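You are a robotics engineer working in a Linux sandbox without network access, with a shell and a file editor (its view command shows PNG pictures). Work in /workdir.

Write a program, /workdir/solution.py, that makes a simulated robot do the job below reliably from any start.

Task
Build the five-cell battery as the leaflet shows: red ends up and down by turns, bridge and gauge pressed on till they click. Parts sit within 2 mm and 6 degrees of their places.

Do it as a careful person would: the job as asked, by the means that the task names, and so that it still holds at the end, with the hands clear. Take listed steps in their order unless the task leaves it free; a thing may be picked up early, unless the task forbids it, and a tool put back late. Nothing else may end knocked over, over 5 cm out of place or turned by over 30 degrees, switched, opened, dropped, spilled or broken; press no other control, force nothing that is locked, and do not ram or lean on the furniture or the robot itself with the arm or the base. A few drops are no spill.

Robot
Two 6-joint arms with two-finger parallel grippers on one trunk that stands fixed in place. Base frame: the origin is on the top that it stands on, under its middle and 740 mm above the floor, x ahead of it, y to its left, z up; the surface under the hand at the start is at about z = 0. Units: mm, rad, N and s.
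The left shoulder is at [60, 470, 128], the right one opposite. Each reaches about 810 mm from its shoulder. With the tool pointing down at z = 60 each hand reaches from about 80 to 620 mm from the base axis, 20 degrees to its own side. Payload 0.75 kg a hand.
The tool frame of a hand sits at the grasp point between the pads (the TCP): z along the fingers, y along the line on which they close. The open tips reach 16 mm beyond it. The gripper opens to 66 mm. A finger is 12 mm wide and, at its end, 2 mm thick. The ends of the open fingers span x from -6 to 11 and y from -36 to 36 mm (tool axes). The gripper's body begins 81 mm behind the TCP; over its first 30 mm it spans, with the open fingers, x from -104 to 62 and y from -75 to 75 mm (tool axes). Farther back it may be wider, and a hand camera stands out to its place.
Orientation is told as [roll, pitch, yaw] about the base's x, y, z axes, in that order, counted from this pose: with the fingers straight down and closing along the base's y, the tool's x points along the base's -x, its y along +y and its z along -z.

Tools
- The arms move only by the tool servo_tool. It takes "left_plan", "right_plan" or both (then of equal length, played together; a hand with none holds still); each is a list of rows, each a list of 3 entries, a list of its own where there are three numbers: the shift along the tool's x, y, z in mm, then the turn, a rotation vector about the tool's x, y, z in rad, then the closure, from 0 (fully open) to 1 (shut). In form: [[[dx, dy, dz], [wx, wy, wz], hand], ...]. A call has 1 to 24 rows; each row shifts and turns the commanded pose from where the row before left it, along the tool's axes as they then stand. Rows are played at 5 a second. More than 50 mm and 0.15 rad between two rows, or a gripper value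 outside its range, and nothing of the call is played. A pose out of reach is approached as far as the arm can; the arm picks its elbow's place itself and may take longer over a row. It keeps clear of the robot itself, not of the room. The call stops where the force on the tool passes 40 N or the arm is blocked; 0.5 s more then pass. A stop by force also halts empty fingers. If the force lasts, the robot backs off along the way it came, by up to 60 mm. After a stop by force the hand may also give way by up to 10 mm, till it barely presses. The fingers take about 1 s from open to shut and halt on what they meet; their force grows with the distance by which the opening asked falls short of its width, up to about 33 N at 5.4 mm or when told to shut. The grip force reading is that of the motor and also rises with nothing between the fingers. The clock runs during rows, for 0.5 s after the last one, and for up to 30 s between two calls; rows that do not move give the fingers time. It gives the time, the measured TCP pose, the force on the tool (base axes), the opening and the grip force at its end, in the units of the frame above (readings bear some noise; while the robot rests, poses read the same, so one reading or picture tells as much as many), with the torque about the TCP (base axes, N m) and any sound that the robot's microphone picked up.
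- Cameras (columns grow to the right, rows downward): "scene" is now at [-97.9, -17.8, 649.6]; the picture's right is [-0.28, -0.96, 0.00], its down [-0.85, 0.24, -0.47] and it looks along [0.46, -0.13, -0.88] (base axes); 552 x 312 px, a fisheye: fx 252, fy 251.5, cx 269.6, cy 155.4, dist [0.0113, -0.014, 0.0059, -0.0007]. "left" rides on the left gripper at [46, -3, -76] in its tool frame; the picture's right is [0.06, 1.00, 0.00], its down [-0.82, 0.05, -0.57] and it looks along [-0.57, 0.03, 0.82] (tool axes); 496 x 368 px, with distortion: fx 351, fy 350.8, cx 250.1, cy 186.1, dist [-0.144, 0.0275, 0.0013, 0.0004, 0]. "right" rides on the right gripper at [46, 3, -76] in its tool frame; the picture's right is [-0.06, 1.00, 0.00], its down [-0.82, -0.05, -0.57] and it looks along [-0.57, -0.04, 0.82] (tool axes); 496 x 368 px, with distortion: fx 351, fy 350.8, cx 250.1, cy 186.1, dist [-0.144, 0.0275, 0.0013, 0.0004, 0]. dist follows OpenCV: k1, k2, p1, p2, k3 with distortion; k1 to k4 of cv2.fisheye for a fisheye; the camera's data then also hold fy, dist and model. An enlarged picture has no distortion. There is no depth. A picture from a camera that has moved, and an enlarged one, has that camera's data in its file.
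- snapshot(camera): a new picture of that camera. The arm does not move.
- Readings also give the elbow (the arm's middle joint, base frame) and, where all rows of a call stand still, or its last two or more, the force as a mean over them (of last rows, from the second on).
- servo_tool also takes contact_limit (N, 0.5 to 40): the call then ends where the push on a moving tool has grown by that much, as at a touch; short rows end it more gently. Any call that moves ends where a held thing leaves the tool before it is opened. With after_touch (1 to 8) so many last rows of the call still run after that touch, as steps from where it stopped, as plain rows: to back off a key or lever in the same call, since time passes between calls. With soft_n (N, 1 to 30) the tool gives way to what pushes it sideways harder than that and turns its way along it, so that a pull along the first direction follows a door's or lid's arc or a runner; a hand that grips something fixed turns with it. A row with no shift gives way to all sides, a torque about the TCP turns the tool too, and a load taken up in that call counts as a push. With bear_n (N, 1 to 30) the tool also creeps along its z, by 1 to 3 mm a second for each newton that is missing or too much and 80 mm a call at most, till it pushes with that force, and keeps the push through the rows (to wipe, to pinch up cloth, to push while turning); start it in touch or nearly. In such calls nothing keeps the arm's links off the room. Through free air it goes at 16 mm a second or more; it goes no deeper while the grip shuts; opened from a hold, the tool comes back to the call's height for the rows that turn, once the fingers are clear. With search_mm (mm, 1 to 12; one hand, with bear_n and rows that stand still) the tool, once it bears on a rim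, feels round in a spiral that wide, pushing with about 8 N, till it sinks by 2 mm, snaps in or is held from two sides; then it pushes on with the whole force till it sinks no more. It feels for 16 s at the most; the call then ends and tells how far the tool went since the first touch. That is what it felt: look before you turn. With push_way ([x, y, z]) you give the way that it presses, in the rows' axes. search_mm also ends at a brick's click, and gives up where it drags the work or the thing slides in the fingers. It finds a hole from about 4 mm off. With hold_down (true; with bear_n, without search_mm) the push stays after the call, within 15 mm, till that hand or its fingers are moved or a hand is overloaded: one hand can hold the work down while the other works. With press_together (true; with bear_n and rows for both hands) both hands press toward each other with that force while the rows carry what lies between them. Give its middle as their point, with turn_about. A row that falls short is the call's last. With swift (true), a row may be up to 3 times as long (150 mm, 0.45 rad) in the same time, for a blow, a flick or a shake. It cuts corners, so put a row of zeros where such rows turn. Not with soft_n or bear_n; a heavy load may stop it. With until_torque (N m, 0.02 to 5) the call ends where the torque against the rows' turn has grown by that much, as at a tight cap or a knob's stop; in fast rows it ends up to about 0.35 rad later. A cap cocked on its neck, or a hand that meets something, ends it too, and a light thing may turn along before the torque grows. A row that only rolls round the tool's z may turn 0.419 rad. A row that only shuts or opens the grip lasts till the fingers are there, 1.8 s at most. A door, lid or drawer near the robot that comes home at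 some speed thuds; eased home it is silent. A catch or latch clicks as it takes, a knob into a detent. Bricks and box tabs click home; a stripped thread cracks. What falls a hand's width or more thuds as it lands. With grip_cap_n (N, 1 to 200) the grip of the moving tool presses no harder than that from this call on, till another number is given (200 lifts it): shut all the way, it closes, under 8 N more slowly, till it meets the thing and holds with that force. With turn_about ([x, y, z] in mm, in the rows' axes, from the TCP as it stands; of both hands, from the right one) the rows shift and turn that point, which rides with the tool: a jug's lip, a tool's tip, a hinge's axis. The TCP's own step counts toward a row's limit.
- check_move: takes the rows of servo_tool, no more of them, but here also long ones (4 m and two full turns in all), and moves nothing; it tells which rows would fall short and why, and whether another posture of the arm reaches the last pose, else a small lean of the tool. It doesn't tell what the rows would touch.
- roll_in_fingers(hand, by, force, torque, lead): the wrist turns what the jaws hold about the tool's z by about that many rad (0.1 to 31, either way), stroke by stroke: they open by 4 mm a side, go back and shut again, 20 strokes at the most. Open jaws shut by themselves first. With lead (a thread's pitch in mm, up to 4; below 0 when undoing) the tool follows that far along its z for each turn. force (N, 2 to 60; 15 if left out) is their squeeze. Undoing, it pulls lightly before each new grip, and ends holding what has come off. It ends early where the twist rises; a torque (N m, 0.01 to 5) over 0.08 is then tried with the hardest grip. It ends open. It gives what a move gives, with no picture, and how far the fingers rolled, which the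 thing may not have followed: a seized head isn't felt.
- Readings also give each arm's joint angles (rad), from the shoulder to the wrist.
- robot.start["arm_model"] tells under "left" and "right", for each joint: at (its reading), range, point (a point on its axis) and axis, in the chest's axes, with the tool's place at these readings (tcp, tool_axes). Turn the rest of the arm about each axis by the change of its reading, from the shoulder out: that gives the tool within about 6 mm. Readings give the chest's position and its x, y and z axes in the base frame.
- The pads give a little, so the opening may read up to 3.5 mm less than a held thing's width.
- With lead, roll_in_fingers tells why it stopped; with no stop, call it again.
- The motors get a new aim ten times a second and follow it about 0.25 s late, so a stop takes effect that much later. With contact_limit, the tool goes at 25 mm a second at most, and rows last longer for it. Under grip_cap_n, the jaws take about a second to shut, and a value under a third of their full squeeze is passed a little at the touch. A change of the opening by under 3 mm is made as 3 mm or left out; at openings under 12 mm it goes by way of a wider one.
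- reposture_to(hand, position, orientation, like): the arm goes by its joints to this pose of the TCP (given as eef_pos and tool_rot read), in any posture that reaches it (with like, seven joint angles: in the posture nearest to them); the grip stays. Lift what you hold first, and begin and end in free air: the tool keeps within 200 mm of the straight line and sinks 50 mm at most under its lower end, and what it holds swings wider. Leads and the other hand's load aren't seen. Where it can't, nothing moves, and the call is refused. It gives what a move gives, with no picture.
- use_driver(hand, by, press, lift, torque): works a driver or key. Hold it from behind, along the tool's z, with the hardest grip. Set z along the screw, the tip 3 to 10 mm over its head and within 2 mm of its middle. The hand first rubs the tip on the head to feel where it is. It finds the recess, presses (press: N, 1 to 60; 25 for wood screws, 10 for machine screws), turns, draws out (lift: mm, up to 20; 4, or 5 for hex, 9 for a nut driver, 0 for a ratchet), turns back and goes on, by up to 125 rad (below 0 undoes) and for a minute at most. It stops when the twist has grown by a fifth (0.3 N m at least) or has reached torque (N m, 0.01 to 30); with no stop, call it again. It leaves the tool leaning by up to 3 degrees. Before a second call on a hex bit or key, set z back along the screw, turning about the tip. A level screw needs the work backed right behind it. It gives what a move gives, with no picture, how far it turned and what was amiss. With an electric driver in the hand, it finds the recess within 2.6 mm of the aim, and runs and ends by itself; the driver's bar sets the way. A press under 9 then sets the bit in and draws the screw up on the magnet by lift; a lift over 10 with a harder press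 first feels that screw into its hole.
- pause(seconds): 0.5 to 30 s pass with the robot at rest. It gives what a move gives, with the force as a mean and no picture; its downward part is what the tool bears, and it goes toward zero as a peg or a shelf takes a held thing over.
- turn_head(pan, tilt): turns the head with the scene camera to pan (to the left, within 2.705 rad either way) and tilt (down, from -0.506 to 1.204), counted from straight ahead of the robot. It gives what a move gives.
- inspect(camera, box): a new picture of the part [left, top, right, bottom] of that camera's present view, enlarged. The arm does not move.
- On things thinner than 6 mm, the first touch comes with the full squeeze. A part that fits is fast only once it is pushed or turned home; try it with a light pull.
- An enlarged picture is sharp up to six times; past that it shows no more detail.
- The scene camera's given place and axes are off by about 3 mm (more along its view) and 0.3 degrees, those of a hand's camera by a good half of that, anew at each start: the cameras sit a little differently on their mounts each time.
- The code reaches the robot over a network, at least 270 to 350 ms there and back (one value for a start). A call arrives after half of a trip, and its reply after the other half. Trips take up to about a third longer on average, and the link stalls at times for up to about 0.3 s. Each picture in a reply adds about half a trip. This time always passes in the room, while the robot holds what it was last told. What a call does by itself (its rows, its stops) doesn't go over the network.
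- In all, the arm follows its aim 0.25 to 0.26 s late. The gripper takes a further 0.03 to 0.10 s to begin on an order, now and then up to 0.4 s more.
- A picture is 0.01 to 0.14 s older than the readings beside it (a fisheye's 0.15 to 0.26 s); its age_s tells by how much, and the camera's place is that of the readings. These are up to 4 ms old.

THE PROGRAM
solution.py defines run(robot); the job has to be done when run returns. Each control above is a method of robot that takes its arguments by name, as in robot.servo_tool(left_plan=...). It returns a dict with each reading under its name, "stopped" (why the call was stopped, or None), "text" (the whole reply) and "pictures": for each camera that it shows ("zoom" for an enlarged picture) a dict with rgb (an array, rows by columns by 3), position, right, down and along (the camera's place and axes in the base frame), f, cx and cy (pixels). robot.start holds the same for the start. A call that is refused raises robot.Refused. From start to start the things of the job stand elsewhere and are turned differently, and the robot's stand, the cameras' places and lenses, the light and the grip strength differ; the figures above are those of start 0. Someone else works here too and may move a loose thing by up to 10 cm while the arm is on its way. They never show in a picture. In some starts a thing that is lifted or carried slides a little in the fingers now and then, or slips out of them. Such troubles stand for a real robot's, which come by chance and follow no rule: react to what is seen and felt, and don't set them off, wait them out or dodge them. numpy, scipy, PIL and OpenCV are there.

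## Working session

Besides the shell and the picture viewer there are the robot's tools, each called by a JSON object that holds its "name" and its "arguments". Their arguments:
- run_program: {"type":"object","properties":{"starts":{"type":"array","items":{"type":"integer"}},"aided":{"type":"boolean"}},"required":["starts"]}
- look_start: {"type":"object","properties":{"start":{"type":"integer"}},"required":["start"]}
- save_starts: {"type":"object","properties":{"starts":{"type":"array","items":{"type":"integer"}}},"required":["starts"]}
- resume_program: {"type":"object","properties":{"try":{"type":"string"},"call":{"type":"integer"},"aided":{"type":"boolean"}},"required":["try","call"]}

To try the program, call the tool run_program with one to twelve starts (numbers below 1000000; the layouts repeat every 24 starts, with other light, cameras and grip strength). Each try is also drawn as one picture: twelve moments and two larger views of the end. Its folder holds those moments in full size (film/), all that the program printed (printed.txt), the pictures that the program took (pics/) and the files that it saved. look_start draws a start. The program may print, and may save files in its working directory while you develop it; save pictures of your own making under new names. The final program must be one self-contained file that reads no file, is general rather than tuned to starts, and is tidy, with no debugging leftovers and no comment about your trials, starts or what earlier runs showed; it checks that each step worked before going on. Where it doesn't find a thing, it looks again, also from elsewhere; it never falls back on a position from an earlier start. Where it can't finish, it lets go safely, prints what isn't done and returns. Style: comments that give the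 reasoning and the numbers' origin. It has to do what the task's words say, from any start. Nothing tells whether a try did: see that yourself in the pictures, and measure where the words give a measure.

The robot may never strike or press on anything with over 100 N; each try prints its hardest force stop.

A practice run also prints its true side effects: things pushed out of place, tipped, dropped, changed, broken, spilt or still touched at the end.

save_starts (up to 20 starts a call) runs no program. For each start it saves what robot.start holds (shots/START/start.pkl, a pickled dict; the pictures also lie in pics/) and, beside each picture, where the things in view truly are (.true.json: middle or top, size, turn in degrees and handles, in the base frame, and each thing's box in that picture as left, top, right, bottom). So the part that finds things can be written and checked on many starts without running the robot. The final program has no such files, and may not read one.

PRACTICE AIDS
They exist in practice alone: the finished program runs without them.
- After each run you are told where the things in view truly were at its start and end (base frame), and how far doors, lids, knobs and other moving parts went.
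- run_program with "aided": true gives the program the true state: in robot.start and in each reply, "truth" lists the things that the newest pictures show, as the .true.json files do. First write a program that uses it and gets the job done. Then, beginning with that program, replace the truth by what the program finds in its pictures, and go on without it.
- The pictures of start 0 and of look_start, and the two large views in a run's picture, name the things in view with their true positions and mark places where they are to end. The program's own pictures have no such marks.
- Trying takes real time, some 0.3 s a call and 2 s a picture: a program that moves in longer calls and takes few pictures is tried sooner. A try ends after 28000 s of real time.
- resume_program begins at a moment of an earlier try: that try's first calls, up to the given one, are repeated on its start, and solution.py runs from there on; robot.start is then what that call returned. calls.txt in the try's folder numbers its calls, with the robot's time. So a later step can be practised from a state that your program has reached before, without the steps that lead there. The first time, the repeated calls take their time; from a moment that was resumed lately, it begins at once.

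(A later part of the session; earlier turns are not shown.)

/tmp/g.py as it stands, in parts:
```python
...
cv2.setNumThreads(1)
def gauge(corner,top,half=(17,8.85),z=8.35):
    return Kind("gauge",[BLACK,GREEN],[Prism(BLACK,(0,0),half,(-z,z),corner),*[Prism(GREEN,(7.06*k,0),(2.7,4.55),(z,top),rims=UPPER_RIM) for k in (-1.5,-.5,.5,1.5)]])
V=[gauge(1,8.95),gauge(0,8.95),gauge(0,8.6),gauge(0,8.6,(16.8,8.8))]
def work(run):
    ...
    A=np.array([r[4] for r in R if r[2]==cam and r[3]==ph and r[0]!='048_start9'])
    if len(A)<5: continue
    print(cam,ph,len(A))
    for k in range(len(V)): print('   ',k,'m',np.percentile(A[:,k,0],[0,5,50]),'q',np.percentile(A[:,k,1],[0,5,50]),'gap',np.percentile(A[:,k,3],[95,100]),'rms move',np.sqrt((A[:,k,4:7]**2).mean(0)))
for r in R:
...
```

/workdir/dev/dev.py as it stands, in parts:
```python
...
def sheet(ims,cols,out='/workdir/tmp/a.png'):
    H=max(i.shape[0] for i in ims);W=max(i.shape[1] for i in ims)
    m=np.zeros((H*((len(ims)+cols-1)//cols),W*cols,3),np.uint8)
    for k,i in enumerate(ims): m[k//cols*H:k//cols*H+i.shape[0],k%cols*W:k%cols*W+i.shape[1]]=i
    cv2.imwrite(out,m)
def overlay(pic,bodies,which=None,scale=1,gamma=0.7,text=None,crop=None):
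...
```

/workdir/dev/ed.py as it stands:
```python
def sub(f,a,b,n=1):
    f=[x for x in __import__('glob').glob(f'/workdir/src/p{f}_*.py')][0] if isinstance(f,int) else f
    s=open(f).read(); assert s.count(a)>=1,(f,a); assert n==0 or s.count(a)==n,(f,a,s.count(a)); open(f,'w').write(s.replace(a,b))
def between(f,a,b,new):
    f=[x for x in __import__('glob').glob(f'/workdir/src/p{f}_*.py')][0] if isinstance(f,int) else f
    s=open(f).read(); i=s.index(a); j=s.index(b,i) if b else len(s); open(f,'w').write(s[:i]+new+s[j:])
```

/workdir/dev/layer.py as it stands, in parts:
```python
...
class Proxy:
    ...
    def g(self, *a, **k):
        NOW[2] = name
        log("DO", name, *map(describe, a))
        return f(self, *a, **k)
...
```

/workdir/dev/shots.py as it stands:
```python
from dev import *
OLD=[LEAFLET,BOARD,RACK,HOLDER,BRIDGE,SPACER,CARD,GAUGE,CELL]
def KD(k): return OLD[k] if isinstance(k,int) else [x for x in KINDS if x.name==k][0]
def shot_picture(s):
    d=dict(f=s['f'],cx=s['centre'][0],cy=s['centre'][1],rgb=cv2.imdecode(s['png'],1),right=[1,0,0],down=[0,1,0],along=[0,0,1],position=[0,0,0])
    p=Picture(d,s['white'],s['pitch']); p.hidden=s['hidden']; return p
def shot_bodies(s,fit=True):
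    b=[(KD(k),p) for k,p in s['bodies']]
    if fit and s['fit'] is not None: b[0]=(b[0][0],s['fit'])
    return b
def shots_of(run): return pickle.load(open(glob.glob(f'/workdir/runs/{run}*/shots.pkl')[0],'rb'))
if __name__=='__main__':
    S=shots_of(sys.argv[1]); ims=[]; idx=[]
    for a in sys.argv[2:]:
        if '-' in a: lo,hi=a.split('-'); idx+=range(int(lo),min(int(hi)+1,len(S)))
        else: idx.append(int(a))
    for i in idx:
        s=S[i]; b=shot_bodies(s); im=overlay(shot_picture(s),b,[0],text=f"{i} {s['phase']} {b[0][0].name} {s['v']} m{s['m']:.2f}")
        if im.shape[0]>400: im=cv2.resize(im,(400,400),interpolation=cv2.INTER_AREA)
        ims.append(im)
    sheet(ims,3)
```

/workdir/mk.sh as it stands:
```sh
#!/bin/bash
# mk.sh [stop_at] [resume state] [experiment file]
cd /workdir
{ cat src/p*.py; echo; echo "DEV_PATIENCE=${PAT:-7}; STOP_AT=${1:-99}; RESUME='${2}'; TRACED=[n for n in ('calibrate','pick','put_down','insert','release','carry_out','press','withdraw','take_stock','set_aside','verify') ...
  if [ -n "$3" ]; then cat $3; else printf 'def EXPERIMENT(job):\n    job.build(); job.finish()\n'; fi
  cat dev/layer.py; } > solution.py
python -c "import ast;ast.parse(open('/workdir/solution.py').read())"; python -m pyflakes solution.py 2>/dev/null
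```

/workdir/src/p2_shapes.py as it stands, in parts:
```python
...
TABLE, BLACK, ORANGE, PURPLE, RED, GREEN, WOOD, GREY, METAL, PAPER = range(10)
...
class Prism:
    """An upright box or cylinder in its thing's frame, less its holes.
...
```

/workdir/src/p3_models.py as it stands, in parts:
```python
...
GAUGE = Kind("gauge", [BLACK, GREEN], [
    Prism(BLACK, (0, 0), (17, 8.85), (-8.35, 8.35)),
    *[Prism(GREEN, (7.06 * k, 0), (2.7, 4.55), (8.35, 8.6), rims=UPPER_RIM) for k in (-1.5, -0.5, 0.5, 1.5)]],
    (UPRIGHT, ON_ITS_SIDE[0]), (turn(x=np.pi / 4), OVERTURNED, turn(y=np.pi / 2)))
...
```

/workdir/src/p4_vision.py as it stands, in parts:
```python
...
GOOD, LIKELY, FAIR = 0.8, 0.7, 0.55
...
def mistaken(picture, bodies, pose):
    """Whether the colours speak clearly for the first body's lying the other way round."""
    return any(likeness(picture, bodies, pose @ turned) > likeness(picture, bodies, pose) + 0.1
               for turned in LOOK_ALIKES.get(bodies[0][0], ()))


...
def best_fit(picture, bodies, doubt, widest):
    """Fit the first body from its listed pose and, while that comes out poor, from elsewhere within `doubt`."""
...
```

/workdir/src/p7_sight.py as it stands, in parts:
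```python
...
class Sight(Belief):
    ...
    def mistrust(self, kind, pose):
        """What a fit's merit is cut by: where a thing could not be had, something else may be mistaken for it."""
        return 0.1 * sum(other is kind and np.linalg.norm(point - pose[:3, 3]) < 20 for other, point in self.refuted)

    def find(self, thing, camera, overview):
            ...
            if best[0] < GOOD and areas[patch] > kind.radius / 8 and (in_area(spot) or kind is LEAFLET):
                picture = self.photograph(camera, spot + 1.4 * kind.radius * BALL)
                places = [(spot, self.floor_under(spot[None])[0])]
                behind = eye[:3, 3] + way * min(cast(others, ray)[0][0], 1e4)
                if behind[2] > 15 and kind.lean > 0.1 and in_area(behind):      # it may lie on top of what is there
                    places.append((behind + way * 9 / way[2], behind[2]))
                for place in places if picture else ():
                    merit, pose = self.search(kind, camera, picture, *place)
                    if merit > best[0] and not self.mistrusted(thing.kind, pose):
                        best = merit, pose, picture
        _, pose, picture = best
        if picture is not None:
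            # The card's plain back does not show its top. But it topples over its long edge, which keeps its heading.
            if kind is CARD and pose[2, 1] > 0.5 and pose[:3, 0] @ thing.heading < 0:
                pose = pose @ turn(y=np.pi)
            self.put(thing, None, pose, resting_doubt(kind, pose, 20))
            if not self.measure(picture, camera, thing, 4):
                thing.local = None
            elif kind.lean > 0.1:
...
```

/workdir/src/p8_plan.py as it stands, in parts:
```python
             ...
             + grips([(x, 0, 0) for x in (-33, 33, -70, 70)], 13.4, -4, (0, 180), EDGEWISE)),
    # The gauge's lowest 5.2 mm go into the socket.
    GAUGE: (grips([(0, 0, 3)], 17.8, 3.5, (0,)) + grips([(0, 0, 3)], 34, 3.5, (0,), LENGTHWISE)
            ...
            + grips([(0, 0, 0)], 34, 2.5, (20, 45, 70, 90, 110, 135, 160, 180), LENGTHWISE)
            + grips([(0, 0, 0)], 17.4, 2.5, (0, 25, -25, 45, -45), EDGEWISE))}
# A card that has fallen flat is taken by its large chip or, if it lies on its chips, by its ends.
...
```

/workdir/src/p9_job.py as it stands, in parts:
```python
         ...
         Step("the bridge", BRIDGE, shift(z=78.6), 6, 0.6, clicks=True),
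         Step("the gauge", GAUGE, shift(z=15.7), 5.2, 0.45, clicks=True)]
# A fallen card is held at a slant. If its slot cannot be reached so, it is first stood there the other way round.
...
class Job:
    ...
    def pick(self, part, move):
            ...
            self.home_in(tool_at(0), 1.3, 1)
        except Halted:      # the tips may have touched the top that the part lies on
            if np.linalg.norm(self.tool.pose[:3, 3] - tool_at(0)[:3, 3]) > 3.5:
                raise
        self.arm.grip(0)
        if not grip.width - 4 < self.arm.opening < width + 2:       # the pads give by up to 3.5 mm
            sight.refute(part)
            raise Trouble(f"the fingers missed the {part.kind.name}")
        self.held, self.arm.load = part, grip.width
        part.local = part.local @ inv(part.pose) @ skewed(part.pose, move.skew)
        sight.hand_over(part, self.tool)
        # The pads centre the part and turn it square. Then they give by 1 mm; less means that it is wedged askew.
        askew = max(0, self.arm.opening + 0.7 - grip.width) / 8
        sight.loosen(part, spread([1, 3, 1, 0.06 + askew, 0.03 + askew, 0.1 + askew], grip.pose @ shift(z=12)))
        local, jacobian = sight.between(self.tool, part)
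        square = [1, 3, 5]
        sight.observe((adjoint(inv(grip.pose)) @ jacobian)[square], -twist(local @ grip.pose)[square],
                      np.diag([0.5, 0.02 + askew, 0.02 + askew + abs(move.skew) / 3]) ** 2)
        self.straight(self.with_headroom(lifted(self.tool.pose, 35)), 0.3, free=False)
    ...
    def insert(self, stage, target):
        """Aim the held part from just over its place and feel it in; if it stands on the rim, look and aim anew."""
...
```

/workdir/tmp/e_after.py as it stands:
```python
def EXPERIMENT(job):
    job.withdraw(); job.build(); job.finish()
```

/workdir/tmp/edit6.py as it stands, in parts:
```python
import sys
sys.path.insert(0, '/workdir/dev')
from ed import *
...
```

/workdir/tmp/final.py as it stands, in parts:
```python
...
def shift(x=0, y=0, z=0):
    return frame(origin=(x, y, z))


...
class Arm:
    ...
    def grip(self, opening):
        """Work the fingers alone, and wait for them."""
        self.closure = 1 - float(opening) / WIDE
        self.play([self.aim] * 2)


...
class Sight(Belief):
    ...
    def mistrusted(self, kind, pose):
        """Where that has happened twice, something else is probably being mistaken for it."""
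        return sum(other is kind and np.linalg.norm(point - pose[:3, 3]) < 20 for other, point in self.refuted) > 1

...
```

```bash
cd /workdir; python - <<'E'
import sys; sys.path.insert(0,'/workdir/dev')
from ed import *
sub(7,'''                    if merit > best[0] and not self.mistrusted(thing.kind, pose):
                        best = merit, pose, picture
''','''                    if merit > FAIR:
                        best = max(best, (merit - self.mistrust(thing.kind, pose), pose, picture), key=first)
''')
sub(9,'''        self.held, self.arm.load = part, grip.width
''','''        self.held, self.arm.load = part, grip.width
        sight.refuted.clear()
''')
E
cd dev; cat > /tmp/q.py <<'E'
import sys; sys.path.insert(0,'/workdir/dev')
from shots import *
ims=[]
for run,i in (('036_start53',175),('038_start63',179),('044_start74',257),('044_start77',234),('048_start5',207),('036_start55',199),('048_start9',262),('048_start9',266),('048_start9',277)):
    s=shots_of(run)[i]; pic=shot_picture(s); b=shot_bodies(s,False)
    m,f=best_fit(pic,b,s['S']+np.diag([.3,.3,.3,.01,.01,.01])**2,10)
    ims.append(overlay(pic,[(GAUGE,f.pose)]+b[1:],[0],text=f"{run} {i} was {s['m']:.2f} now {m:.2f} q{f.quality:.2f} {mistaken(pic,b,f.pose)}"))
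sheet(ims,3)
E
python /tmp/q.py
```

```text
(no output)
```

View /workdir/tmp/a.png

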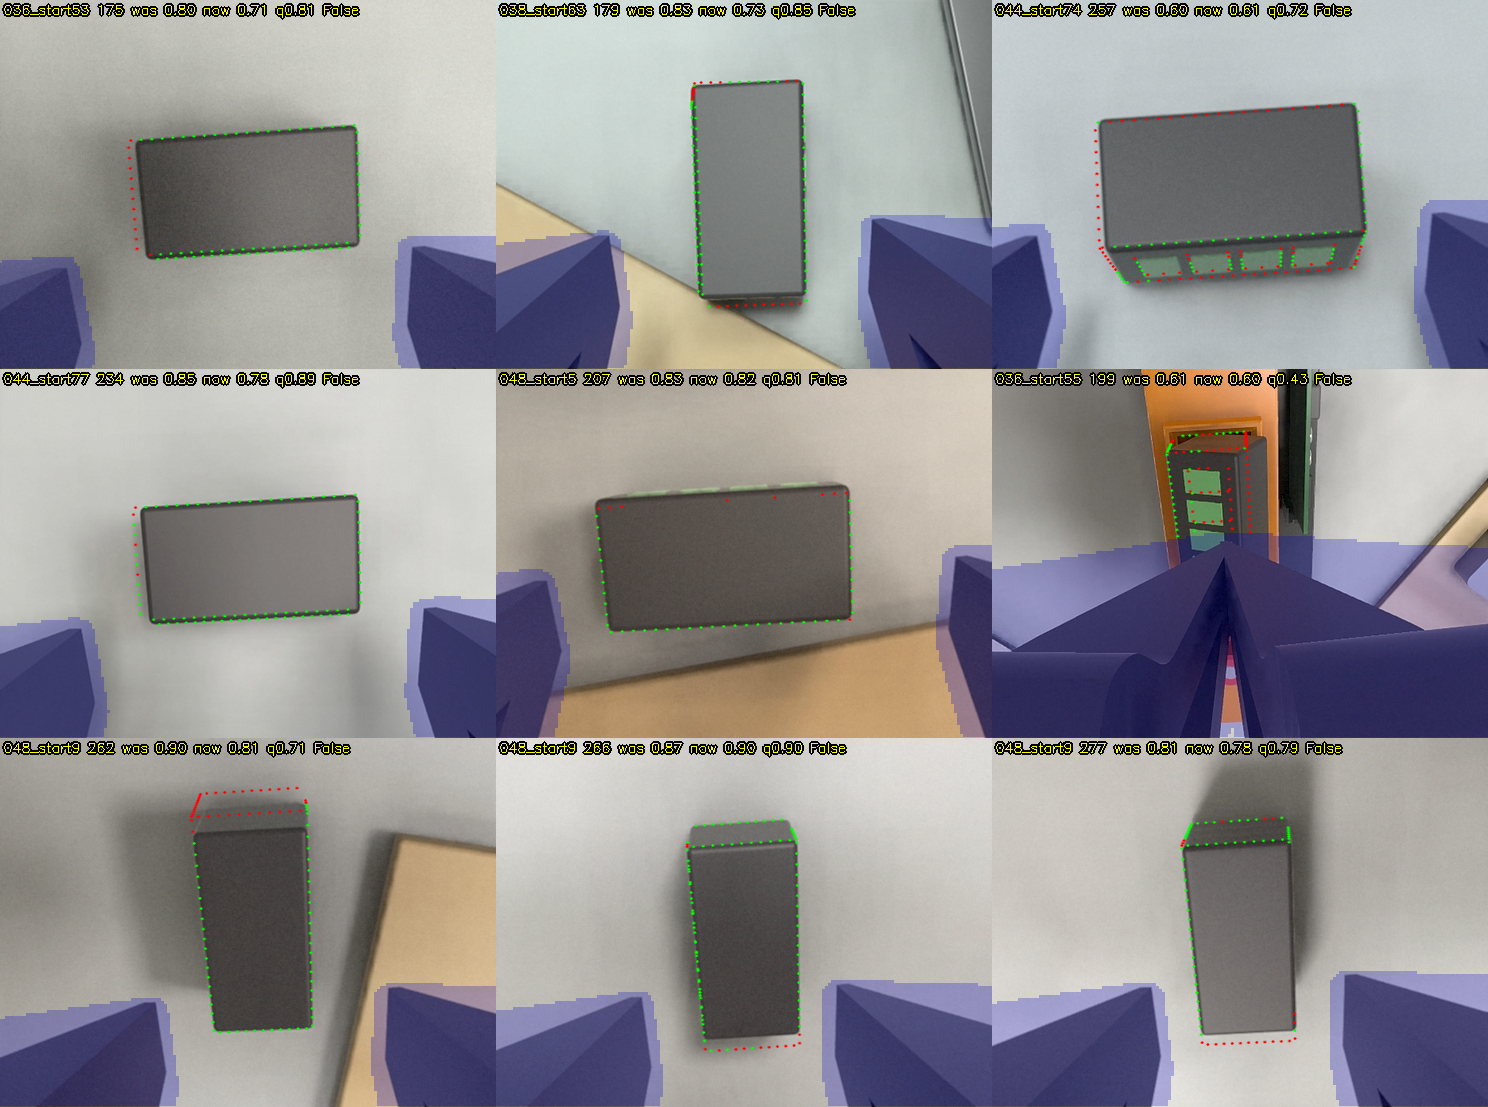

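```bash
cd /workdir/dev; python - <<'E'
s=open('/tmp/g.py').read()
s=s.replace('''def gauge(corner,top,half=(17,8.85),z=8.35):''','''def gauge(corner,top,half=(17,8.85),z=8.35,low=8.35):''').replace('half,(-z,z),corner','half,(-low,z),corner')
s=s.replace('V=[gauge(1,8.95),gauge(0,8.95),gauge(0,8.6),gauge(0,8.6,(16.8,8.8))]','V=[gauge(0,8.6),gauge(0,8.95,z=8.7,low=8.7),gauge(0,8.95,z=8.85,low=8.85),gauge(0,8.95,(16.85,8.85),z=8.85,low=8.85),gauge(0,8.95,(16.85,8.85),z=8.6,low=8.85),gauge(0,9.1,(16.85,8.85),z=8.85,low=8.85),gauge(0,8.95,(16.75,8.75),z=8.75,low=8.75)]')
s=s.replace("if len(A)<5: continue","if len(A)<10: continue").replace("'rms move',np.sqrt((A[:,k,4:7]**2).mean(0))","'mean q',A[:,k,1].mean().round(3),'med move',np.median(A[:,k,4:7],0)").replace("Pool(4)","Pool(2)")
open('/tmp/g.py','w').write(s)
E
python /tmp/g.py
```

```text
hand insert 100
    0 m [0.65 0.84 0.93] q [0.67 0.76 0.94] gap [-0.48 -0.46] mean q 0.909 med move [0.   0.01 0.03]
    1 m [0.65 0.84 0.94] q [0.71 0.77 0.95] gap [-0.48 -0.46] mean q 0.915 med move [-0.   0.  -0.4]
    2 m [0.66 0.85 0.94] q [0.72 0.79 0.95] gap [-0.48 -0.46] mean q 0.917 med move [-0.01 -0.   -0.49]
    3 m [0.62 0.83 0.94] q [0.66 0.79 0.95] gap [-0.48 -0.46] mean q 0.918 med move [-0.    0.   -0.27]
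    4 m [0.66 0.83 0.94] q [0.71 0.77 0.96] gap [-0.48 -0.47] mean q 0.92 med move [-0.01  0.   -0.2 ]
    5 m [0.66 0.84 0.93] q [0.66 0.76 0.95] gap [-0.48 -0.47] mean q 0.917 med move [-0.01  0.   -0.43]
    6 m [0.67 0.83 0.95] q [0.67 0.77 0.96] gap [-0.48 -0.47] mean q 0.921 med move [-0.01  0.01 -0.01]
hand pick 157
    0 m [0.52 0.7  0.93] q [0.36 0.58 0.93] gap [0.01 0.07] mean q 0.875 med move [-0.02 -0.01 -0.01]
    1 m [0.55 0.74 0.94] q [0.35 0.73 0.94] gap [0.   0.06] mean q 0.901 med move [-0.01 -0.03 -0.38]
    2 m [0.49 0.74 0.95] q [0.33 0.7  0.95] gap [0.   0.02] mean q 0.909 med move [-0.   -0.04 -0.48]
    3 m [0.5  0.76 0.95] q [0.33 0.71 0.97] gap [0.   0.02] mean q 0.924 med move [ 0.01 -0.02 -0.07]
    4 m [0.53 0.73 0.95] q [0.33 0.7  0.95] gap [0.   0.05] mean q 0.905 med move [ 0.01 -0.02  0.09]
    5 m [0.5  0.76 0.95] q [0.35 0.73 0.97] gap [0.   0.06] mean q 0.919 med move [ 0.   -0.04 -0.09]
    6 m [0.53 0.76 0.95] q [0.37 0.68 0.97] gap [0.   0.06] mean q 0.927 med move [ 0.02 -0.    0.19]
hand put_down 17
    0 m [0.73 0.78 0.87] q [0.56 0.63 0.83] gap [0.07 0.09] mean q 0.831 med move [ 0.02 -0.01 -0.03]
    1 m [0.74 0.83 0.89] q [0.56 0.71 0.88] gap [0.01 0.03] mean q 0.858 med move [ 0.03 -0.15 -0.15]
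    2 m [0.69 0.76 0.96] q [0.62 0.65 0.96] gap [0. 0.] mean q 0.892 med move [-0.  -1.2 -0.3]
    3 m [0.85 0.85 0.97] q [0.79 0.87 0.96] gap [0. 0.] mean q 0.942 med move [-0.07 -1.2  -0.32]
    4 m [0.74 0.8  0.95] q [0.56 0.74 0.94] gap [0.02 0.04] mean q 0.9 med move [ 0.   -0.17 -0.32]
    5 m [0.76 0.85 0.95] q [0.81 0.82 0.94] gap [0. 0.] mean q 0.926 med move [-0.04 -1.24 -0.32]
    6 m [0.86 0.87 0.97] q [0.8  0.8  0.96] gap [0. 0.] mean q 0.928 med move [ 0.02 -0.38 -0.09]
hand release 18
    0 m [0.51 0.56 0.88] q [0.56 0.63 0.81] gap [0.03 0.08] mean q 0.814 med move [ 0.01 -0.07  0.2 ]
    1 m [0.7  0.71 0.94] q [0.73 0.74 0.94] gap [0.01 0.06] mean q 0.891 med move [ 0.01 -0.39  0.03]
    2 m [0.69 0.71 0.96] q [0.73 0.77 0.96] gap [0. 0.] mean q 0.906 med move [ 0.02 -0.49  0.  ]
    3 m [0.57 0.82 0.97] q [0.74 0.78 0.98] gap [0.   0.01] mean q 0.948 med move [ 0.   -0.46  0.12]
    4 m [0.72 0.72 0.97] q [0.78 0.79 0.98] gap [0.03 0.07] mean q 0.931 med move [ 0.01 -0.62  0.19]
    5 m [0.57 0.8  0.97] q [0.72 0.74 0.97] gap [0.   0.03] mean q 0.935 med move [ 0.02 -0.46  0.08]
    6 m [0.81 0.85 0.97] q [0.69 0.8  0.98] gap [0.01 0.04] mean q 0.953 med move [0.   0.01 0.26]
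hand verify 46
    0 m [0.59 0.64 0.9 ] q [0.55 0.65 0.87] gap [-0.46 -0.32] mean q 0.84 med move [-0.01  0.02  0.15]
    1 m [0.6  0.71 0.89] q [0.56 0.65 0.88] gap [-0.46 -0.32] mean q 0.849 med move [-0.    0.01 -0.02]
    2 m [0.61 0.7  0.9 ] q [0.55 0.66 0.88] gap [-0.46 -0.32] mean q 0.854 med move [-0.    0.   -0.06]
    3 m [0.6  0.69 0.89] q [0.54 0.63 0.86] gap [-0.46 -0.31] mean q 0.841 med move [-0.    0.04  0.03]
    4 m [0.59 0.68 0.89] q [0.55 0.63 0.87] gap [-0.46 -0.31] mean q 0.839 med move [0.01 0.03 0.21]
    5 m [0.6  0.69 0.89] q [0.54 0.63 0.86] gap [-0.46 -0.32] mean q 0.841 med move [0.01 0.03 0.08]
    6 m [0.53 0.6  0.87] q [0.53 0.59 0.83] gap [-0.46 -0.32] mean q 0.814 med move [0.   0.04 0.15]
head insert 32
    0 m [0.   0.54 0.84] q [0.   0.51 0.9 ] gap [0. 0.] mean q 0.826 med move [ 0.25 -0.91 -0.25]
    1 m [0.   0.53 0.84] q [0.   0.51 0.9 ] gap [0. 0.] mean q 0.824 med move [ 0.42 -0.93 -0.41]
    2 m [0.5  0.6  0.83] q [0.5  0.64 0.89] gap [0. 0.] mean q 0.846 med move [ 0.66 -1.04 -0.06]
    3 m [0.48 0.59 0.84] q [0.46 0.62 0.9 ] gap [0. 0.] mean q 0.85 med move [ 0.53 -1.04 -0.12]
    4 m [0.   0.53 0.83] q [0.   0.51 0.89] gap [0.   0.01] mean q 0.823 med move [ 0.29 -0.93 -0.4 ]
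    5 m [0.   0.52 0.84] q [0.   0.47 0.9 ] gap [0. 0.] mean q 0.819 med move [ 0.35 -0.95 -0.39]
    6 m [0.44 0.62 0.85] q [0.38 0.69 0.91] gap [0. 0.] mean q 0.859 med move [ 0.39 -1.03 -0.21]
head take_stock 189
    0 m [0.   0.77 0.95] q [0.   0.63 0.97] gap [0. 0.] mean q 0.923 med move [-0.02  0.48 -0.62]
    1 m [0.19 0.77 0.96] q [0.38 0.63 0.97] gap [0. 0.] mean q 0.926 med move [-0.01  0.38 -1.46]
    2 m [0.16 0.77 0.95] q [0.33 0.63 0.96] gap [0. 0.] mean q 0.921 med move [ 0.    0.45 -1.64]
    3 m [0.14 0.77 0.96] q [0.28 0.64 0.97] gap [0. 0.] mean q 0.927 med move [ 0.04  0.48 -1.51]
    4 m [0.   0.79 0.96] q [0.   0.66 0.97] gap [0. 0.] mean q 0.926 med move [ 0.    0.48 -1.37]
    5 m [0.15 0.77 0.95] q [0.29 0.63 0.97] gap [0. 0.] mean q 0.925 med move [ 0.05  0.46 -1.53]
    6 m [0.   0.75 0.96] q [0.   0.61 0.97] gap [0. 0.] mean q 0.927 med move [ 0.09  0.5  -0.98]
head verify 44
    0 m [0.68 0.75 0.84] q [0.66 0.67 0.86] gap [-0.4  -0.22] mean q 0.829 med move [ 0.03 -0.85 -2.29]
    1 m [0.68 0.75 0.84] q [0.65 0.69 0.86] gap [-0.4  -0.23] mean q 0.827 med move [ 0.01 -0.8  -2.42]
    2 m [0.67 0.75 0.84] q [0.56 0.71 0.83] gap [-0.4  -0.22] mean q 0.838 med move [ 0.06 -0.77 -2.38]
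    3 m [0.68 0.77 0.85] q [0.66 0.72 0.85] gap [-0.4  -0.23] mean q 0.846 med move [-0.01 -0.78 -2.38]
    4 m [0.65 0.7  0.83] q [0.54 0.64 0.83] gap [-0.4  -0.24] mean q 0.807 med move [ 0.01 -0.78 -2.36]
    5 m [0.68 0.74 0.84] q [0.64 0.7  0.85] gap [-0.4  -0.23] mean q 0.825 med move [-0.01 -0.75 -2.43]
    6 m [0.65 0.74 0.85] q [0.61 0.71 0.86] gap [-0.4  -0.23] mean q 0.837 med move [-0.02 -0.81 -2.29]
(12, 'head', 'take_stock') [0.96 0.96 0.96 0.96 0.96 0.96 0.96] [0. 0. 0. 0. 0. 0. 0.]
(73, 'head', 'take_stock') [0.95 0.95 0.95 0.95 0.95 0.95 0.94] [ 0.  0.  0.  0. -0.  0.  0.]
(123, 'head', 'take_stock') [0.95 0.95 0.95 0.95 0.95 0.95 0.95] [ 0.  0.  0.  0. -0.  0.  0.]
(189, 'head', 'take_stock') [0.95 0.95 0.95 0.95 0.95 0.95 0.95] [ 0.  0.  0.  0. -0.  0.  0.]
(205, 'head', 'take_stock') [0.95 0.95 0.95 0.95 0.95 0.95 0.95] [ 0.  0.  0.  0. -0.  0.  0.]
(218, 'head', 'take_stock') [0.95 0.95 0.95 0.95 0.95 0.95 0.95] [ 0.  0.  0.  0. -0.  0.  0.]
(262, 'hand', 'pick') [0.85 0.84 0.85 0.88 0.84 0.88 0.83] [0.01 0.   0.   0.   0.   0.   0.  ]
(263, 'hand', 'pick') [0.82 0.8  0.8  0.8  0.8  0.8  0.8 ] [0. 0. 0. 0. 0. 0. 0.]
(265, 'hand', 'put_down') [0.84 0.86 0.97 0.97 0.86 0.97 0.97] [0. 0. 0. 0. 0. 0. 0.]
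(267, 'hand', 'release') [0.89 0.9  0.88 0.95 0.89 0.95 0.95] [0.01 0.   0.   0.   0.   0.   0.  ]
(272, 'head', 'take_stock') [0.86 0.91 0.91 0.9  0.91 0.9  0.91] [0.1  0.13 0.13 0.13 0.12 0.13 0.11]
(273, 'hand', 'pick') [0.87 0.9  0.89 0.95 0.89 0.95 0.95] [ 0.01  0.    0.    0.   -0.    0.    0.  ]
(274, 'hand', 'pick') [0.87 0.89 0.9  0.96 0.87 0.96 0.9 ] [0.01 0.   0.   0.   0.04 0.   0.  ]
(276, 'hand', 'put_down') [0.77 0.79 0.91 0.91 0.8  0.91 0.91] [ 0.  0.  0.  0. -0.  0.  0.]
(277, 'hand', 'release') [0.78 0.71 0.81 0.76 0.72 0.77 0.78] [0.05 0.05 0.01 0.   0.05 0.01 0.01]
(279, 'hand', 'pick') [0.77 0.76 0.77 0.77 0.77 0.77 0.76] [ 0. -0.  0.  0.  0.  0.  0.]
(286, 'hand', 'carry_out') [0.55 0.62 0.7  0.7  0.7  0.66 0.66] [0.04 0.02 0.   0.   0.04 0.   0.  ]
(288, 'hand', 'pick') [0.61 0.62 0.62 0.61 0.61 0.61 0.61] [-0. -0.  0.  0.  0.  0.  0.]
(325, 'hand', 'carry_out') [0.56 0.58 0.63 0.63 0.62 0.58 0.58] [0.04 0.03 0.   0.   0.04 0.03 0.02]
(332, 'hand', 'carry_out') [0.67 0.65 0.65 0.65 0.65 0.65 0.65] [ 0.  0.  0.  0. -0.  0.  0.]
(339, 'hand', 'carry_out') [0.64 0.65 0.65 0.65 0.64 0.65 0.65] [0.02 0.01 0.   0.   0.01 0.   0.  ]
(346, 'head', 'carry_out') [0.82 0.77 0.78 0.77 0.77 0.77 0.77] [0. 0. 0. 0. 0. 0. 0.]
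(383, 'hand', 'carry_out') [0.55 0.64 0.65 0.64 0.6  0.64 0.56] [0.01 0.01 0.   0.   0.   0.   0.  ]
(384, 'hand', 'pick') [0.59 0.59 0.57 0.58 0.58 0.58 0.59] [0.01 0.   0.   0.   0.   0.   0.  ]
(391, 'hand', 'carry_out') [0.34 0.34 0.34 0.34 0.33 0.33 0.33] [-0.01  0.    0.    0.   -0.01  0.01  0.  ]
```

```bash
cd /workdir; grep -h -A8 "DO pick gauge.* w17.4" runs/0{36,38,44,48}*/log.txt | grep follow | awk '{print $NF}' | awk '$1<19 && $1>13' | sort -n | tr '\n' ' '; echo; grep -h -A9 "DO pick gauge.* w17.8" runs/0{36,38,44,48}*/log.txt | grep follow | awk '{print $NF}' | awk '$1<19 && $1>13' | sort -n | tr '\n' ' '
python - <<'E'
import sys; sys.path.insert(0,'/workdir/dev')
from ed import *
sub(3,'Prism(BLACK, (0, 0), (17, 8.85), (-8.35, 8.35)),','Prism(BLACK, (0, 0), (16.85, 8.85), (-8.85, 8.85)),')
sub(3,'(8.35, 8.6), rims','(8.85, 8.95), rims')
sub(9,'shift(z=15.7), 5.2,','shift(z=15.7), 5.3,')
sub(8,"lowest 5.2 mm","lowest 5.3 mm")
E
ls runs/048_start9/state*
```

```text
16.80 16.80 16.80 16.80 16.80 16.90 17.00 17.30 
16.60 16.70 16.70 16.70 16.70 16.70 16.70 16.80 16.80 16.80 16.80 16.80 16.80 16.80 16.80 16.80 16.80 16.80 16.80 16.80 16.80 16.90 16.90 16.90 16.90 16.90 16.90 runs/048_start9/state_c130.pkl
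runs/048_start9/state_c137.pkl
runs/048_start9/state_c151.pkl
runs/048_start9/state_c179.pkl
runs/048_start9/state_c220.pkl
runs/048_start9/state_c230.pkl
runs/048_start9/state_c246.pkl
runs/048_start9/state_c26.pkl
runs/048_start9/state_c302.pkl
runs/048_start9/state_c346.pkl
runs/048_start9/state_c357.pkl
runs/048_start9/state_c375.pkl
runs/048_start9/state_c379.pkl
runs/048_start9/state_c394.pkl
runs/048_start9/state_c401.pkl
runs/048_start9/state_c429.pkl
runs/048_start9/state_c461.pkl
runs/048_start9/state_c489.pkl
runs/048_start9/state_c497.pkl
runs/048_start9/state_c527.pkl
runs/048_start9/state_c539.pkl
runs/048_start9/state_c559.pkl
runs/048_start9/state_c581.pkl
runs/048_start9/state_c598.pkl
runs/048_start9/state_c60.pkl
runs/048_start9/state_c608.pkl
runs/048_start9/state_c642.pkl
runs/048_start9/state_c653.pkl
runs/048_start9/state_c685.pkl
runs/048_start9/state_c696.pkl
runs/048_start9/state_c766.pkl
runs/048_start9/state_c786.pkl
runs/048_start9/state_c848.pkl
runs/048_start9/state_c859.pkl
runs/048_start9/state_c880.pkl
runs/048_start9/state_c97.pkl
```

```bash
cd /workdir; sed -i 's/grips(\[(0, 0, 0)\], 17.4, 2.5/grips([(0, 0, 0)], 17.8, 2.5/' src/p8*; grep -n "17\.[48]" src/p8*; PAT=14 ./mk.sh 99 /workdir/runs/048_start9/state_c461.pkl
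```

```text
36:    GAUGE: (grips([(0, 0, 3)], 17.8, 3.5, (0,)) + grips([(0, 0, 3)], 34, 3.5, (0,), LENGTHWISE)
37:            + grips([(0, 0, 3)], 17.8, 2, (20, 37)) + grips([(0, 0, 3)], 34, 2, (20, 37, 50), LENGTHWISE)
38:            + grips([(0, 0, 0)], 17.8, 2.5, (20, 45, 90, 135, 160, 180))
40:            + grips([(0, 0, 0)], 17.8, 2.5, (0, 25, -25, 45, -45), EDGEWISE))}
```

{"name": "resume_program", "arguments": {"try": "048_start9", "call": 461}}

```text
start 9: the program ran to its end; ended at 850 s after 85 calls; force stops 0; side effects: none; picture: runs/049_start9/film.png
truly, at the start (base frame, mm): cell holder middle [282.0, -190.0, 39.0], turned -91.0 degrees; green protection card middle [223.0, -351.0, 25.0], turned -88.0 degrees; purple lithium cell middle [258.0, 10.0, 39.0], turned -92.0 degrees; purple lithium cell middle [259.0, 60.0, 39.0], turned -92.0 degrees; purple lithium cell middle [313.0, -17.0, 39.0], turned -92.0 degrees; purple lithium cell middle [315.0, 33.0, 39.0], turned -92.0 degrees; purple lithium cell middle [256.0, -40.0, 39.0], turned -92.0 degrees; orange cell spacer middle [287.0, -389.0, 11.0], turned -88.0 degrees; orange contact bridge middle [350.0, -386.0, 18.0], turned -88.0 degrees; charge gauge module middle [225.0, -508.0, 9.0], turned -167.0 degrees; blue workshop t-shirt middle [328.0, 307.0, 44.0], its own corners (two of the hem, then the upper outer ends) [[422.0, 316.0, 4.0], [318.0, 288.0, 2.0], [409.0, 436.0, 12.0], [397.0, 248.0, 1.0]], the middle of its top edge [218.0, 340.0, 4.0], 12% lying open; lamp test box middle [485.0, 735.0, 48.0], turned -90.0 degrees; yellow test lead middle [305.0, 739.0, 3.0]; pack parts board middle [292.0, -388.0, 10.0], turned -88.0 degrees; battery leaflet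 middle [545.0, -284.0, 133.0], turned -101.0 degrees; blue test lead middle [230.0, 739.0, 3.0]
truly, at the end (base frame, mm): cell holder middle [284.0, -188.0, 39.0], turned -90.0 degrees; green protection card middle [261.0, -188.0, 25.0], turned -90.0 degrees; orange cell spacer middle [292.0, -187.0, 53.0], turned -90.0 degrees; orange contact bridge middle [292.0, -188.0, 83.0], turned -90.0 degrees; charge gauge module middle [292.0, -188.0, 94.0], turned -90.0 degrees; blue workshop t-shirt middle [328.0, 307.0, 44.0], its own corners (two of the hem, then the upper outer ends) [[422.0, 316.0, 4.0], [318.0, 288.0, 2.0], [409.0, 436.0, 12.0], [397.0, 248.0, 1.0]], the middle of its top edge [218.0, 340.0, 4.0], 12% lying open; pack parts board middle [289.0, -389.0, 10.0], turned -88.0 degrees; lamp test box middle [485.0, 735.0, 48.0], turned -90.0 degrees; yellow test lead middle [305.0, 739.0, 3.0]; battery leaflet middle [545.0, -284.0, 133.0], turned -101.0 degrees; blue test lead middle [230.0, 739.0, 3.0]; yellow banana plug middle [325.0, 840.0, 6.0], turned -1.0 degrees; yellow banana plug middle [285.0, 840.0, 6.0], turned -2.0 degrees; blue banana plug middle [250.0, 840.0, 6.0], turned -176.0 degrees
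850s The battery is built; bridge and gauge have clicked.
```

```bash
cd /workdir; grep -v "follow" runs/049_start9/log.txt | grep -E "DO|gauge|TROUBLE|NOTE" | cut -c1-150 | head -50; PAT=14 ./mk.sh 99 /workdir/runs/048_start9/state_c527.pkl tmp/e_after.py
```

```text
0s c461 DO take_stock
0s c466   #4 head gauge True m0.96 q0.98 n1 moved [ 0.9 -3.6  2.8] [1.2 0.5 0.6] sig [3.1 2.5 3.5]
0s c466 DO carry_out the gauge
0s c473 DO pick gauge@[ 226. -507.   10.] up[ 0.24 -0.97  0.05] cost 14.3 skew 0 w17.8 at [-0. -2. -0.] dir [-0. -1. -0.]
728s c475   #5 hand gauge True m0.89 q0.85 n1 moved [-1.3 -0.7 -1.3] [ 1.6 -0.8 -0.4] sig [3.5 2.8 3.6]
731s c477   #6 hand gauge True m0.89 q0.85 n1 moved [-0.1 -0.4 -0. ] [0.4 0.  0.1] sig [0.7 1.8 0.4]
738s c481 DO put_down @[ 140. -130.    9.] up[-0.87 -0.5   0.  ]
746s c483   #7 head gauge None m0.00 q0.00 n0 moved [0. 0. 0.] [0. 0. 0.] sig [3.2 3.3 2.3]
746s c484   #8 hand gauge True m0.97 q0.96 n1 moved [ 0.4 -2.6 -0.1] [-0.  -0.  -2.1] sig [2.3 2.6 0.7]
756s c490 DO release
761s c494   #9 hand gauge True m0.96 q0.98 n1 moved [ 0.5 -0.7  0.3] [-0.2 -0.  -0.8] sig [3.1 1.4 3. ]
761s c494 DO pick gauge@[ 141. -131.    9.] up[-0.86 -0.51  0.  ] cost 10.4 skew 0 w34 at [-0. -1.  1.] dir [-0.  -0.6 -0.8]
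767s c496   #10 hand gauge True m0.99 q0.98 n1 moved [-0.1  0.3 -0.9] [ 0.7 -0.1  0.7] sig [3.5 2.  3.4]
770s c498   #11 hand gauge True m0.92 q0.92 n1 moved [ 0.1 -0.2 -0.1] [0.4 0.3 0. ] sig [0.5 0.7 1.8]
777s c502 DO put_down @[ 160. -210.    9.] up[0. 0. 1.]
786s c505   #12 head gauge None m0.00 q0.00 n0 moved [0. 0. 0.] [0. 0. 0.] sig [2.4 3.5 3.1]
786s c506   #13 hand gauge True m0.97 q0.98 n1 moved [-0.1 -0.2 -0.5] [ 0.1 -0.   0.3] sig [0.8 2.3 2.7]
796s c512 DO release
801s c516   #14 hand gauge True m0.99 q0.98 n1 moved [ 0.7  0.3 -0.2] [ 1.  -0.2 -0. ] sig [3.  3.  1.3]
801s c516 DO pick gauge@[ 161. -210.    9.] up[ 0.01 -0.01  1.  ] cost 4.8 skew 0 w17.8 at [ 0.  0. -0.] dir [ 0.  0. -1.]
807s c518   #15 hand gauge True m0.89 q0.85 n1 moved [-0.9 -0.2 -0.1] [-1.7  0.9 -0.1] sig [3.1 3.  1.9]
809s c520   #16 hand gauge True m0.94 q0.93 n1 moved [-0.2  0.2  0.4] [-0.3 -0.1 -0.1] sig [0.7 0.4 1.5]
815s c523 DO insert the gauge @[ 293. -187.   94.] up[0. 0. 1.]
818s c525   #19 head gauge None m0.00 q0.00 n0 moved [0. 0. 0.] [0. 0. 0.] sig [3.5 2.9 2.8]
818s c526   #22 hand gauge True m0.96 q0.97 n1 moved [-0.6  0.1 -0.3] [ 0.6 -0.5 -0.1] sig [2.3 0.7 2.5]
822s c528   #25 head gauge None m0.00 q0.00 n0 moved [0. 0. 0.] [0. 0. 0.] sig [1.  0.8 1.9]
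822s c529   #28 hand gauge True m0.92 q0.88 n1 moved [ 0.4  0.  -0.5] [ 0.1 -0.9  0.1] sig [0.9 0.3 1.6]
834s c537 NOTE height 0.22 [0.14 0.3 ]
839s c540 DO release
844s c543 DO verify the gauge gauge@[ 293. -188.   94.] up[-0.   -0.01  1.  ]
844s c544   #31 head gauge True m0.90 q0.90 n1 moved [ 0.5  1.2 -1.1] [-0.7 -0.2 -0.5] sig [1.6 1.6 1.7]
844s c545   #34 hand gauge True m0.94 q0.95 n1 moved [-0.1 -0.1  1.1] [ 0.7 -2.1  0.6] sig [0.6 1.  1.4]
844s c545 NOTE seat error [-0.16  0.19  0.93  0.   -0.03  0.  ]
844s c545 DO withdraw
850s c546 TROUBLE The battery is built; bridge and gauge have clicked.
```

{"name": "resume_program", "arguments": {"try": "048_start9", "call": 527}}

```text
start 9: the program ran to its end; ended at 919 s after 49 calls; force stops 0; side effects: none; picture: runs/050_start9/film.png
truly, at the start (base frame, mm): cell holder middle [282.0, -190.0, 39.0], turned -91.0 degrees; green protection card middle [223.0, -351.0, 25.0], turned -88.0 degrees; purple lithium cell middle [258.0, 10.0, 39.0], turned -92.0 degrees; purple lithium cell middle [259.0, 60.0, 39.0], turned -92.0 degrees; purple lithium cell middle [313.0, -17.0, 39.0], turned -92.0 degrees; purple lithium cell middle [315.0, 33.0, 39.0], turned -92.0 degrees; purple lithium cell middle [256.0, -40.0, 39.0], turned -92.0 degrees; orange cell spacer middle [287.0, -389.0, 11.0], turned -88.0 degrees; orange contact bridge middle [350.0, -386.0, 18.0], turned -88.0 degrees; charge gauge module middle [225.0, -508.0, 9.0], turned -167.0 degrees; blue workshop t-shirt middle [328.0, 307.0, 44.0], its own corners (two of the hem, then the upper outer ends) [[422.0, 316.0, 4.0], [318.0, 288.0, 2.0], [409.0, 436.0, 12.0], [397.0, 248.0, 1.0]], the middle of its top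 edge [218.0, 340.0, 4.0], 12% lying open; lamp test box middle [485.0, 735.0, 48.0], turned -90.0 degrees; yellow test lead middle [305.0, 739.0, 3.0]; pack parts board middle [292.0, -388.0, 10.0], turned -88.0 degrees; battery leaflet middle [545.0, -284.0, 133.0], turned -101.0 degrees; blue test lead middle [230.0, 739.0, 3.0]
truly, at the end (base frame, mm): cell holder middle [283.0, -188.0, 39.0], turned -90.0 degrees; green protection card middle [261.0, -188.0, 25.0], turned -90.0 degrees; purple lithium cell middle [291.0, -236.0, 39.0], turned -59.0 degrees; purple lithium cell middle [292.0, -164.0, 39.0], turned -78.0 degrees; purple lithium cell middle [291.0, -188.0, 39.0], turned -106.0 degrees; purple lithium cell middle [291.0, -212.0, 39.0], turned 171.0 degrees; purple lithium cell middle [292.0, -140.0, 39.0], turned -77.0 degrees; orange cell spacer middle [292.0, -187.0, 53.0], turned -91.0 degrees; orange contact bridge middle [291.0, -188.0, 83.0], turned -90.0 degrees; charge gauge module middle [291.0, -188.0, 94.0], turned 90.0 degrees; blue workshop t-shirt middle [328.0, 307.0, 44.0], its own corners (two of the hem, then the upper outer ends) [[422.0, 316.0, 4.0], [318.0, 288.0, 2.0], [409.0, 436.0, 12.0], [397.0, 248.0, 1.0]], the middle of its top edge [218.0, 340.0, 4.0], 12% lying open; pack parts board middle [289.0, -389.0, 10.0], turned -88.0 degrees; lamp test box middle [485.0, 735.0, 48.0], turned -90.0 degrees; yellow test lead middle [305.0, 739.0, 3.0]; battery leaflet middle [545.0, -284.0, 133.0], turned -101.0 degrees; blue test lead middle [230.0, 739.0, 3.0]
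919s The battery is built; bridge and gauge have clicked.
```

```bash
cd /workdir; grep -v "follow" runs/050_start9/log.txt | grep -E "DO|gauge|TROUBLE|NOTE" | cut -c1-150 | head -50
```

```text
0s c527 DO withdraw
841s c530 DO take_stock
841s c535   #4 head gauge False m0.74 q0.64 n78 moved [  1.1 -11.8  18.7] [9.7 2.9 0.5] sig [5.7 4.6 8.9]
841s c536   #5 head gauge False m0.25 q0.50 n9 moved [ -5.4 -17.6  22.2] [-1.2 -0.1 -0.1] sig [1.5 1.6 1.3]
841s c538   #6 head gauge True m0.96 q0.97 n1 moved [-0.4 -1.1  0.3] [0.1 0.  0. ] sig [20.  4. 20.]
841s c538 DO carry_out the gauge
841s c538 DO pick gauge@[ 140. -125.    9.] up[0.86 0.5  0.01] cost 13.5 skew 0 w34 at [-0. -2.  2.] dir [-0.   -0.77 -0.64]
858s c541   #7 hand gauge True m0.99 q0.98 n2 moved [-2.2 -2.5 -0.5] [ 1.  -0.3 -1. ] sig [4.3 3.2 4.5]
861s c543   #8 hand gauge True m0.97 q0.98 n1 moved [ 0.4 -0.3 -0.8] [ 0.5  0.2 -0. ] sig [0.4 1.3 2. ]
870s c548 DO insert the gauge @[ 293. -188.   94.] up[0. 0. 1.]
880s c551   #11 head gauge True m0.96 q0.97 n1 moved [ 0.6  2.8 -3. ] [ 1.4  0.6 -0.3] sig [2.3 3.3 3.1]
880s c552   #14 hand gauge True m0.99 q0.98 n1 moved [-0.1 -0.5 -0.9] [ 0.  -0.3  0. ] sig [0.6 1.5 2.1]
884s c554   #17 head gauge True m0.89 q0.83 n1 moved [ 1.4  3.2 -5.2] [-0.   0.6 -0.2] sig [0.5 0.9 1.2]
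884s c555   #20 hand gauge True m0.88 q0.79 n1 moved [-0.   0.2 -0. ] [ 0.9 -0.1  0.1] sig [0.2 0.7 1.2]
898s c563 NOTE height 1.81 [-0.16 -0.11]
906s c568 DO release
911s c571 DO verify the gauge gauge@[ 292. -188.   95.] up[ 0.   -0.02  1.  ]
911s c572   #23 head gauge True m0.89 q0.92 n1 moved [ 0.5  1.2 -1.1] [-0.4 -0.2 -0.3] sig [1.6 1.6 1.7]
911s c573   #26 hand gauge True m0.92 q0.89 n1 moved [-0.3  0.3  0.9] [2.1 0.  0.3] sig [0.6 1.  1.4]
911s c573 NOTE seat error [-0.1   0.21  0.63  0.02 -0.    0.  ]
911s c573 DO withdraw
919s c576 TROUBLE The battery is built; bridge and gauge have clicked.
```

```bash
cd /workdir; ls; ls src bak; cat mk.sh; wc -l src/*; ls runs | tail -20
```

```text
bak
dev
mk.sh
mont.py
ov.sh
pics
runs
shots
solution.py
src
start0
survey
tmp
bak:
src_a
src_b
src_c
src_d
src_e
src_f
src_g
src_h
src_i

src:
p1_geometry.py
p2_shapes.py
p3_models.py
p4_vision.py
p5_arm.py
p6_filter.py
p7_sight.py
p8_plan.py
p9_job.py
#!/bin/bash
# mk.sh [stop_at] [resume state] [experiment file]
cd /workdir
{ cat src/p*.py; echo; echo "DEV_PATIENCE=${PAT:-7}; STOP_AT=${1:-99}; RESUME='${2}'; TRACED=[n for n in ('calibrate','pick','put_down','insert','release','carry_out','press','withdraw','take_stock','set_aside','verify') if hasattr(Job,n)]"
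  if [ -n "$3" ]; then cat $3; else printf 'def EXPERIMENT(job):\n    job.build(); job.finish()\n'; fi
  cat dev/layer.py; } > solution.py
python -c "import ast;ast.parse(open('/workdir/solution.py').read())"; python -m pyflakes solution.py 2>/dev/null
   95 src/p1_geometry.py
  125 src/p2_shapes.py
   77 src/p3_models.py
  272 src/p4_vision.py
  181 src/p5_arm.py
  103 src/p6_filter.py
  274 src/p7_sight.py
  216 src/p8_plan.py
  501 src/p9_job.py
 1844 total
044_start81
044_start82
044_start83
045_start81
046_start81
047_start76
048_start0
048_start10
048_start13
048_start14
048_start16
048_start18
048_start2
048_start21
048_start23
048_start5
048_start7
048_start9
049_start9
050_start9
```

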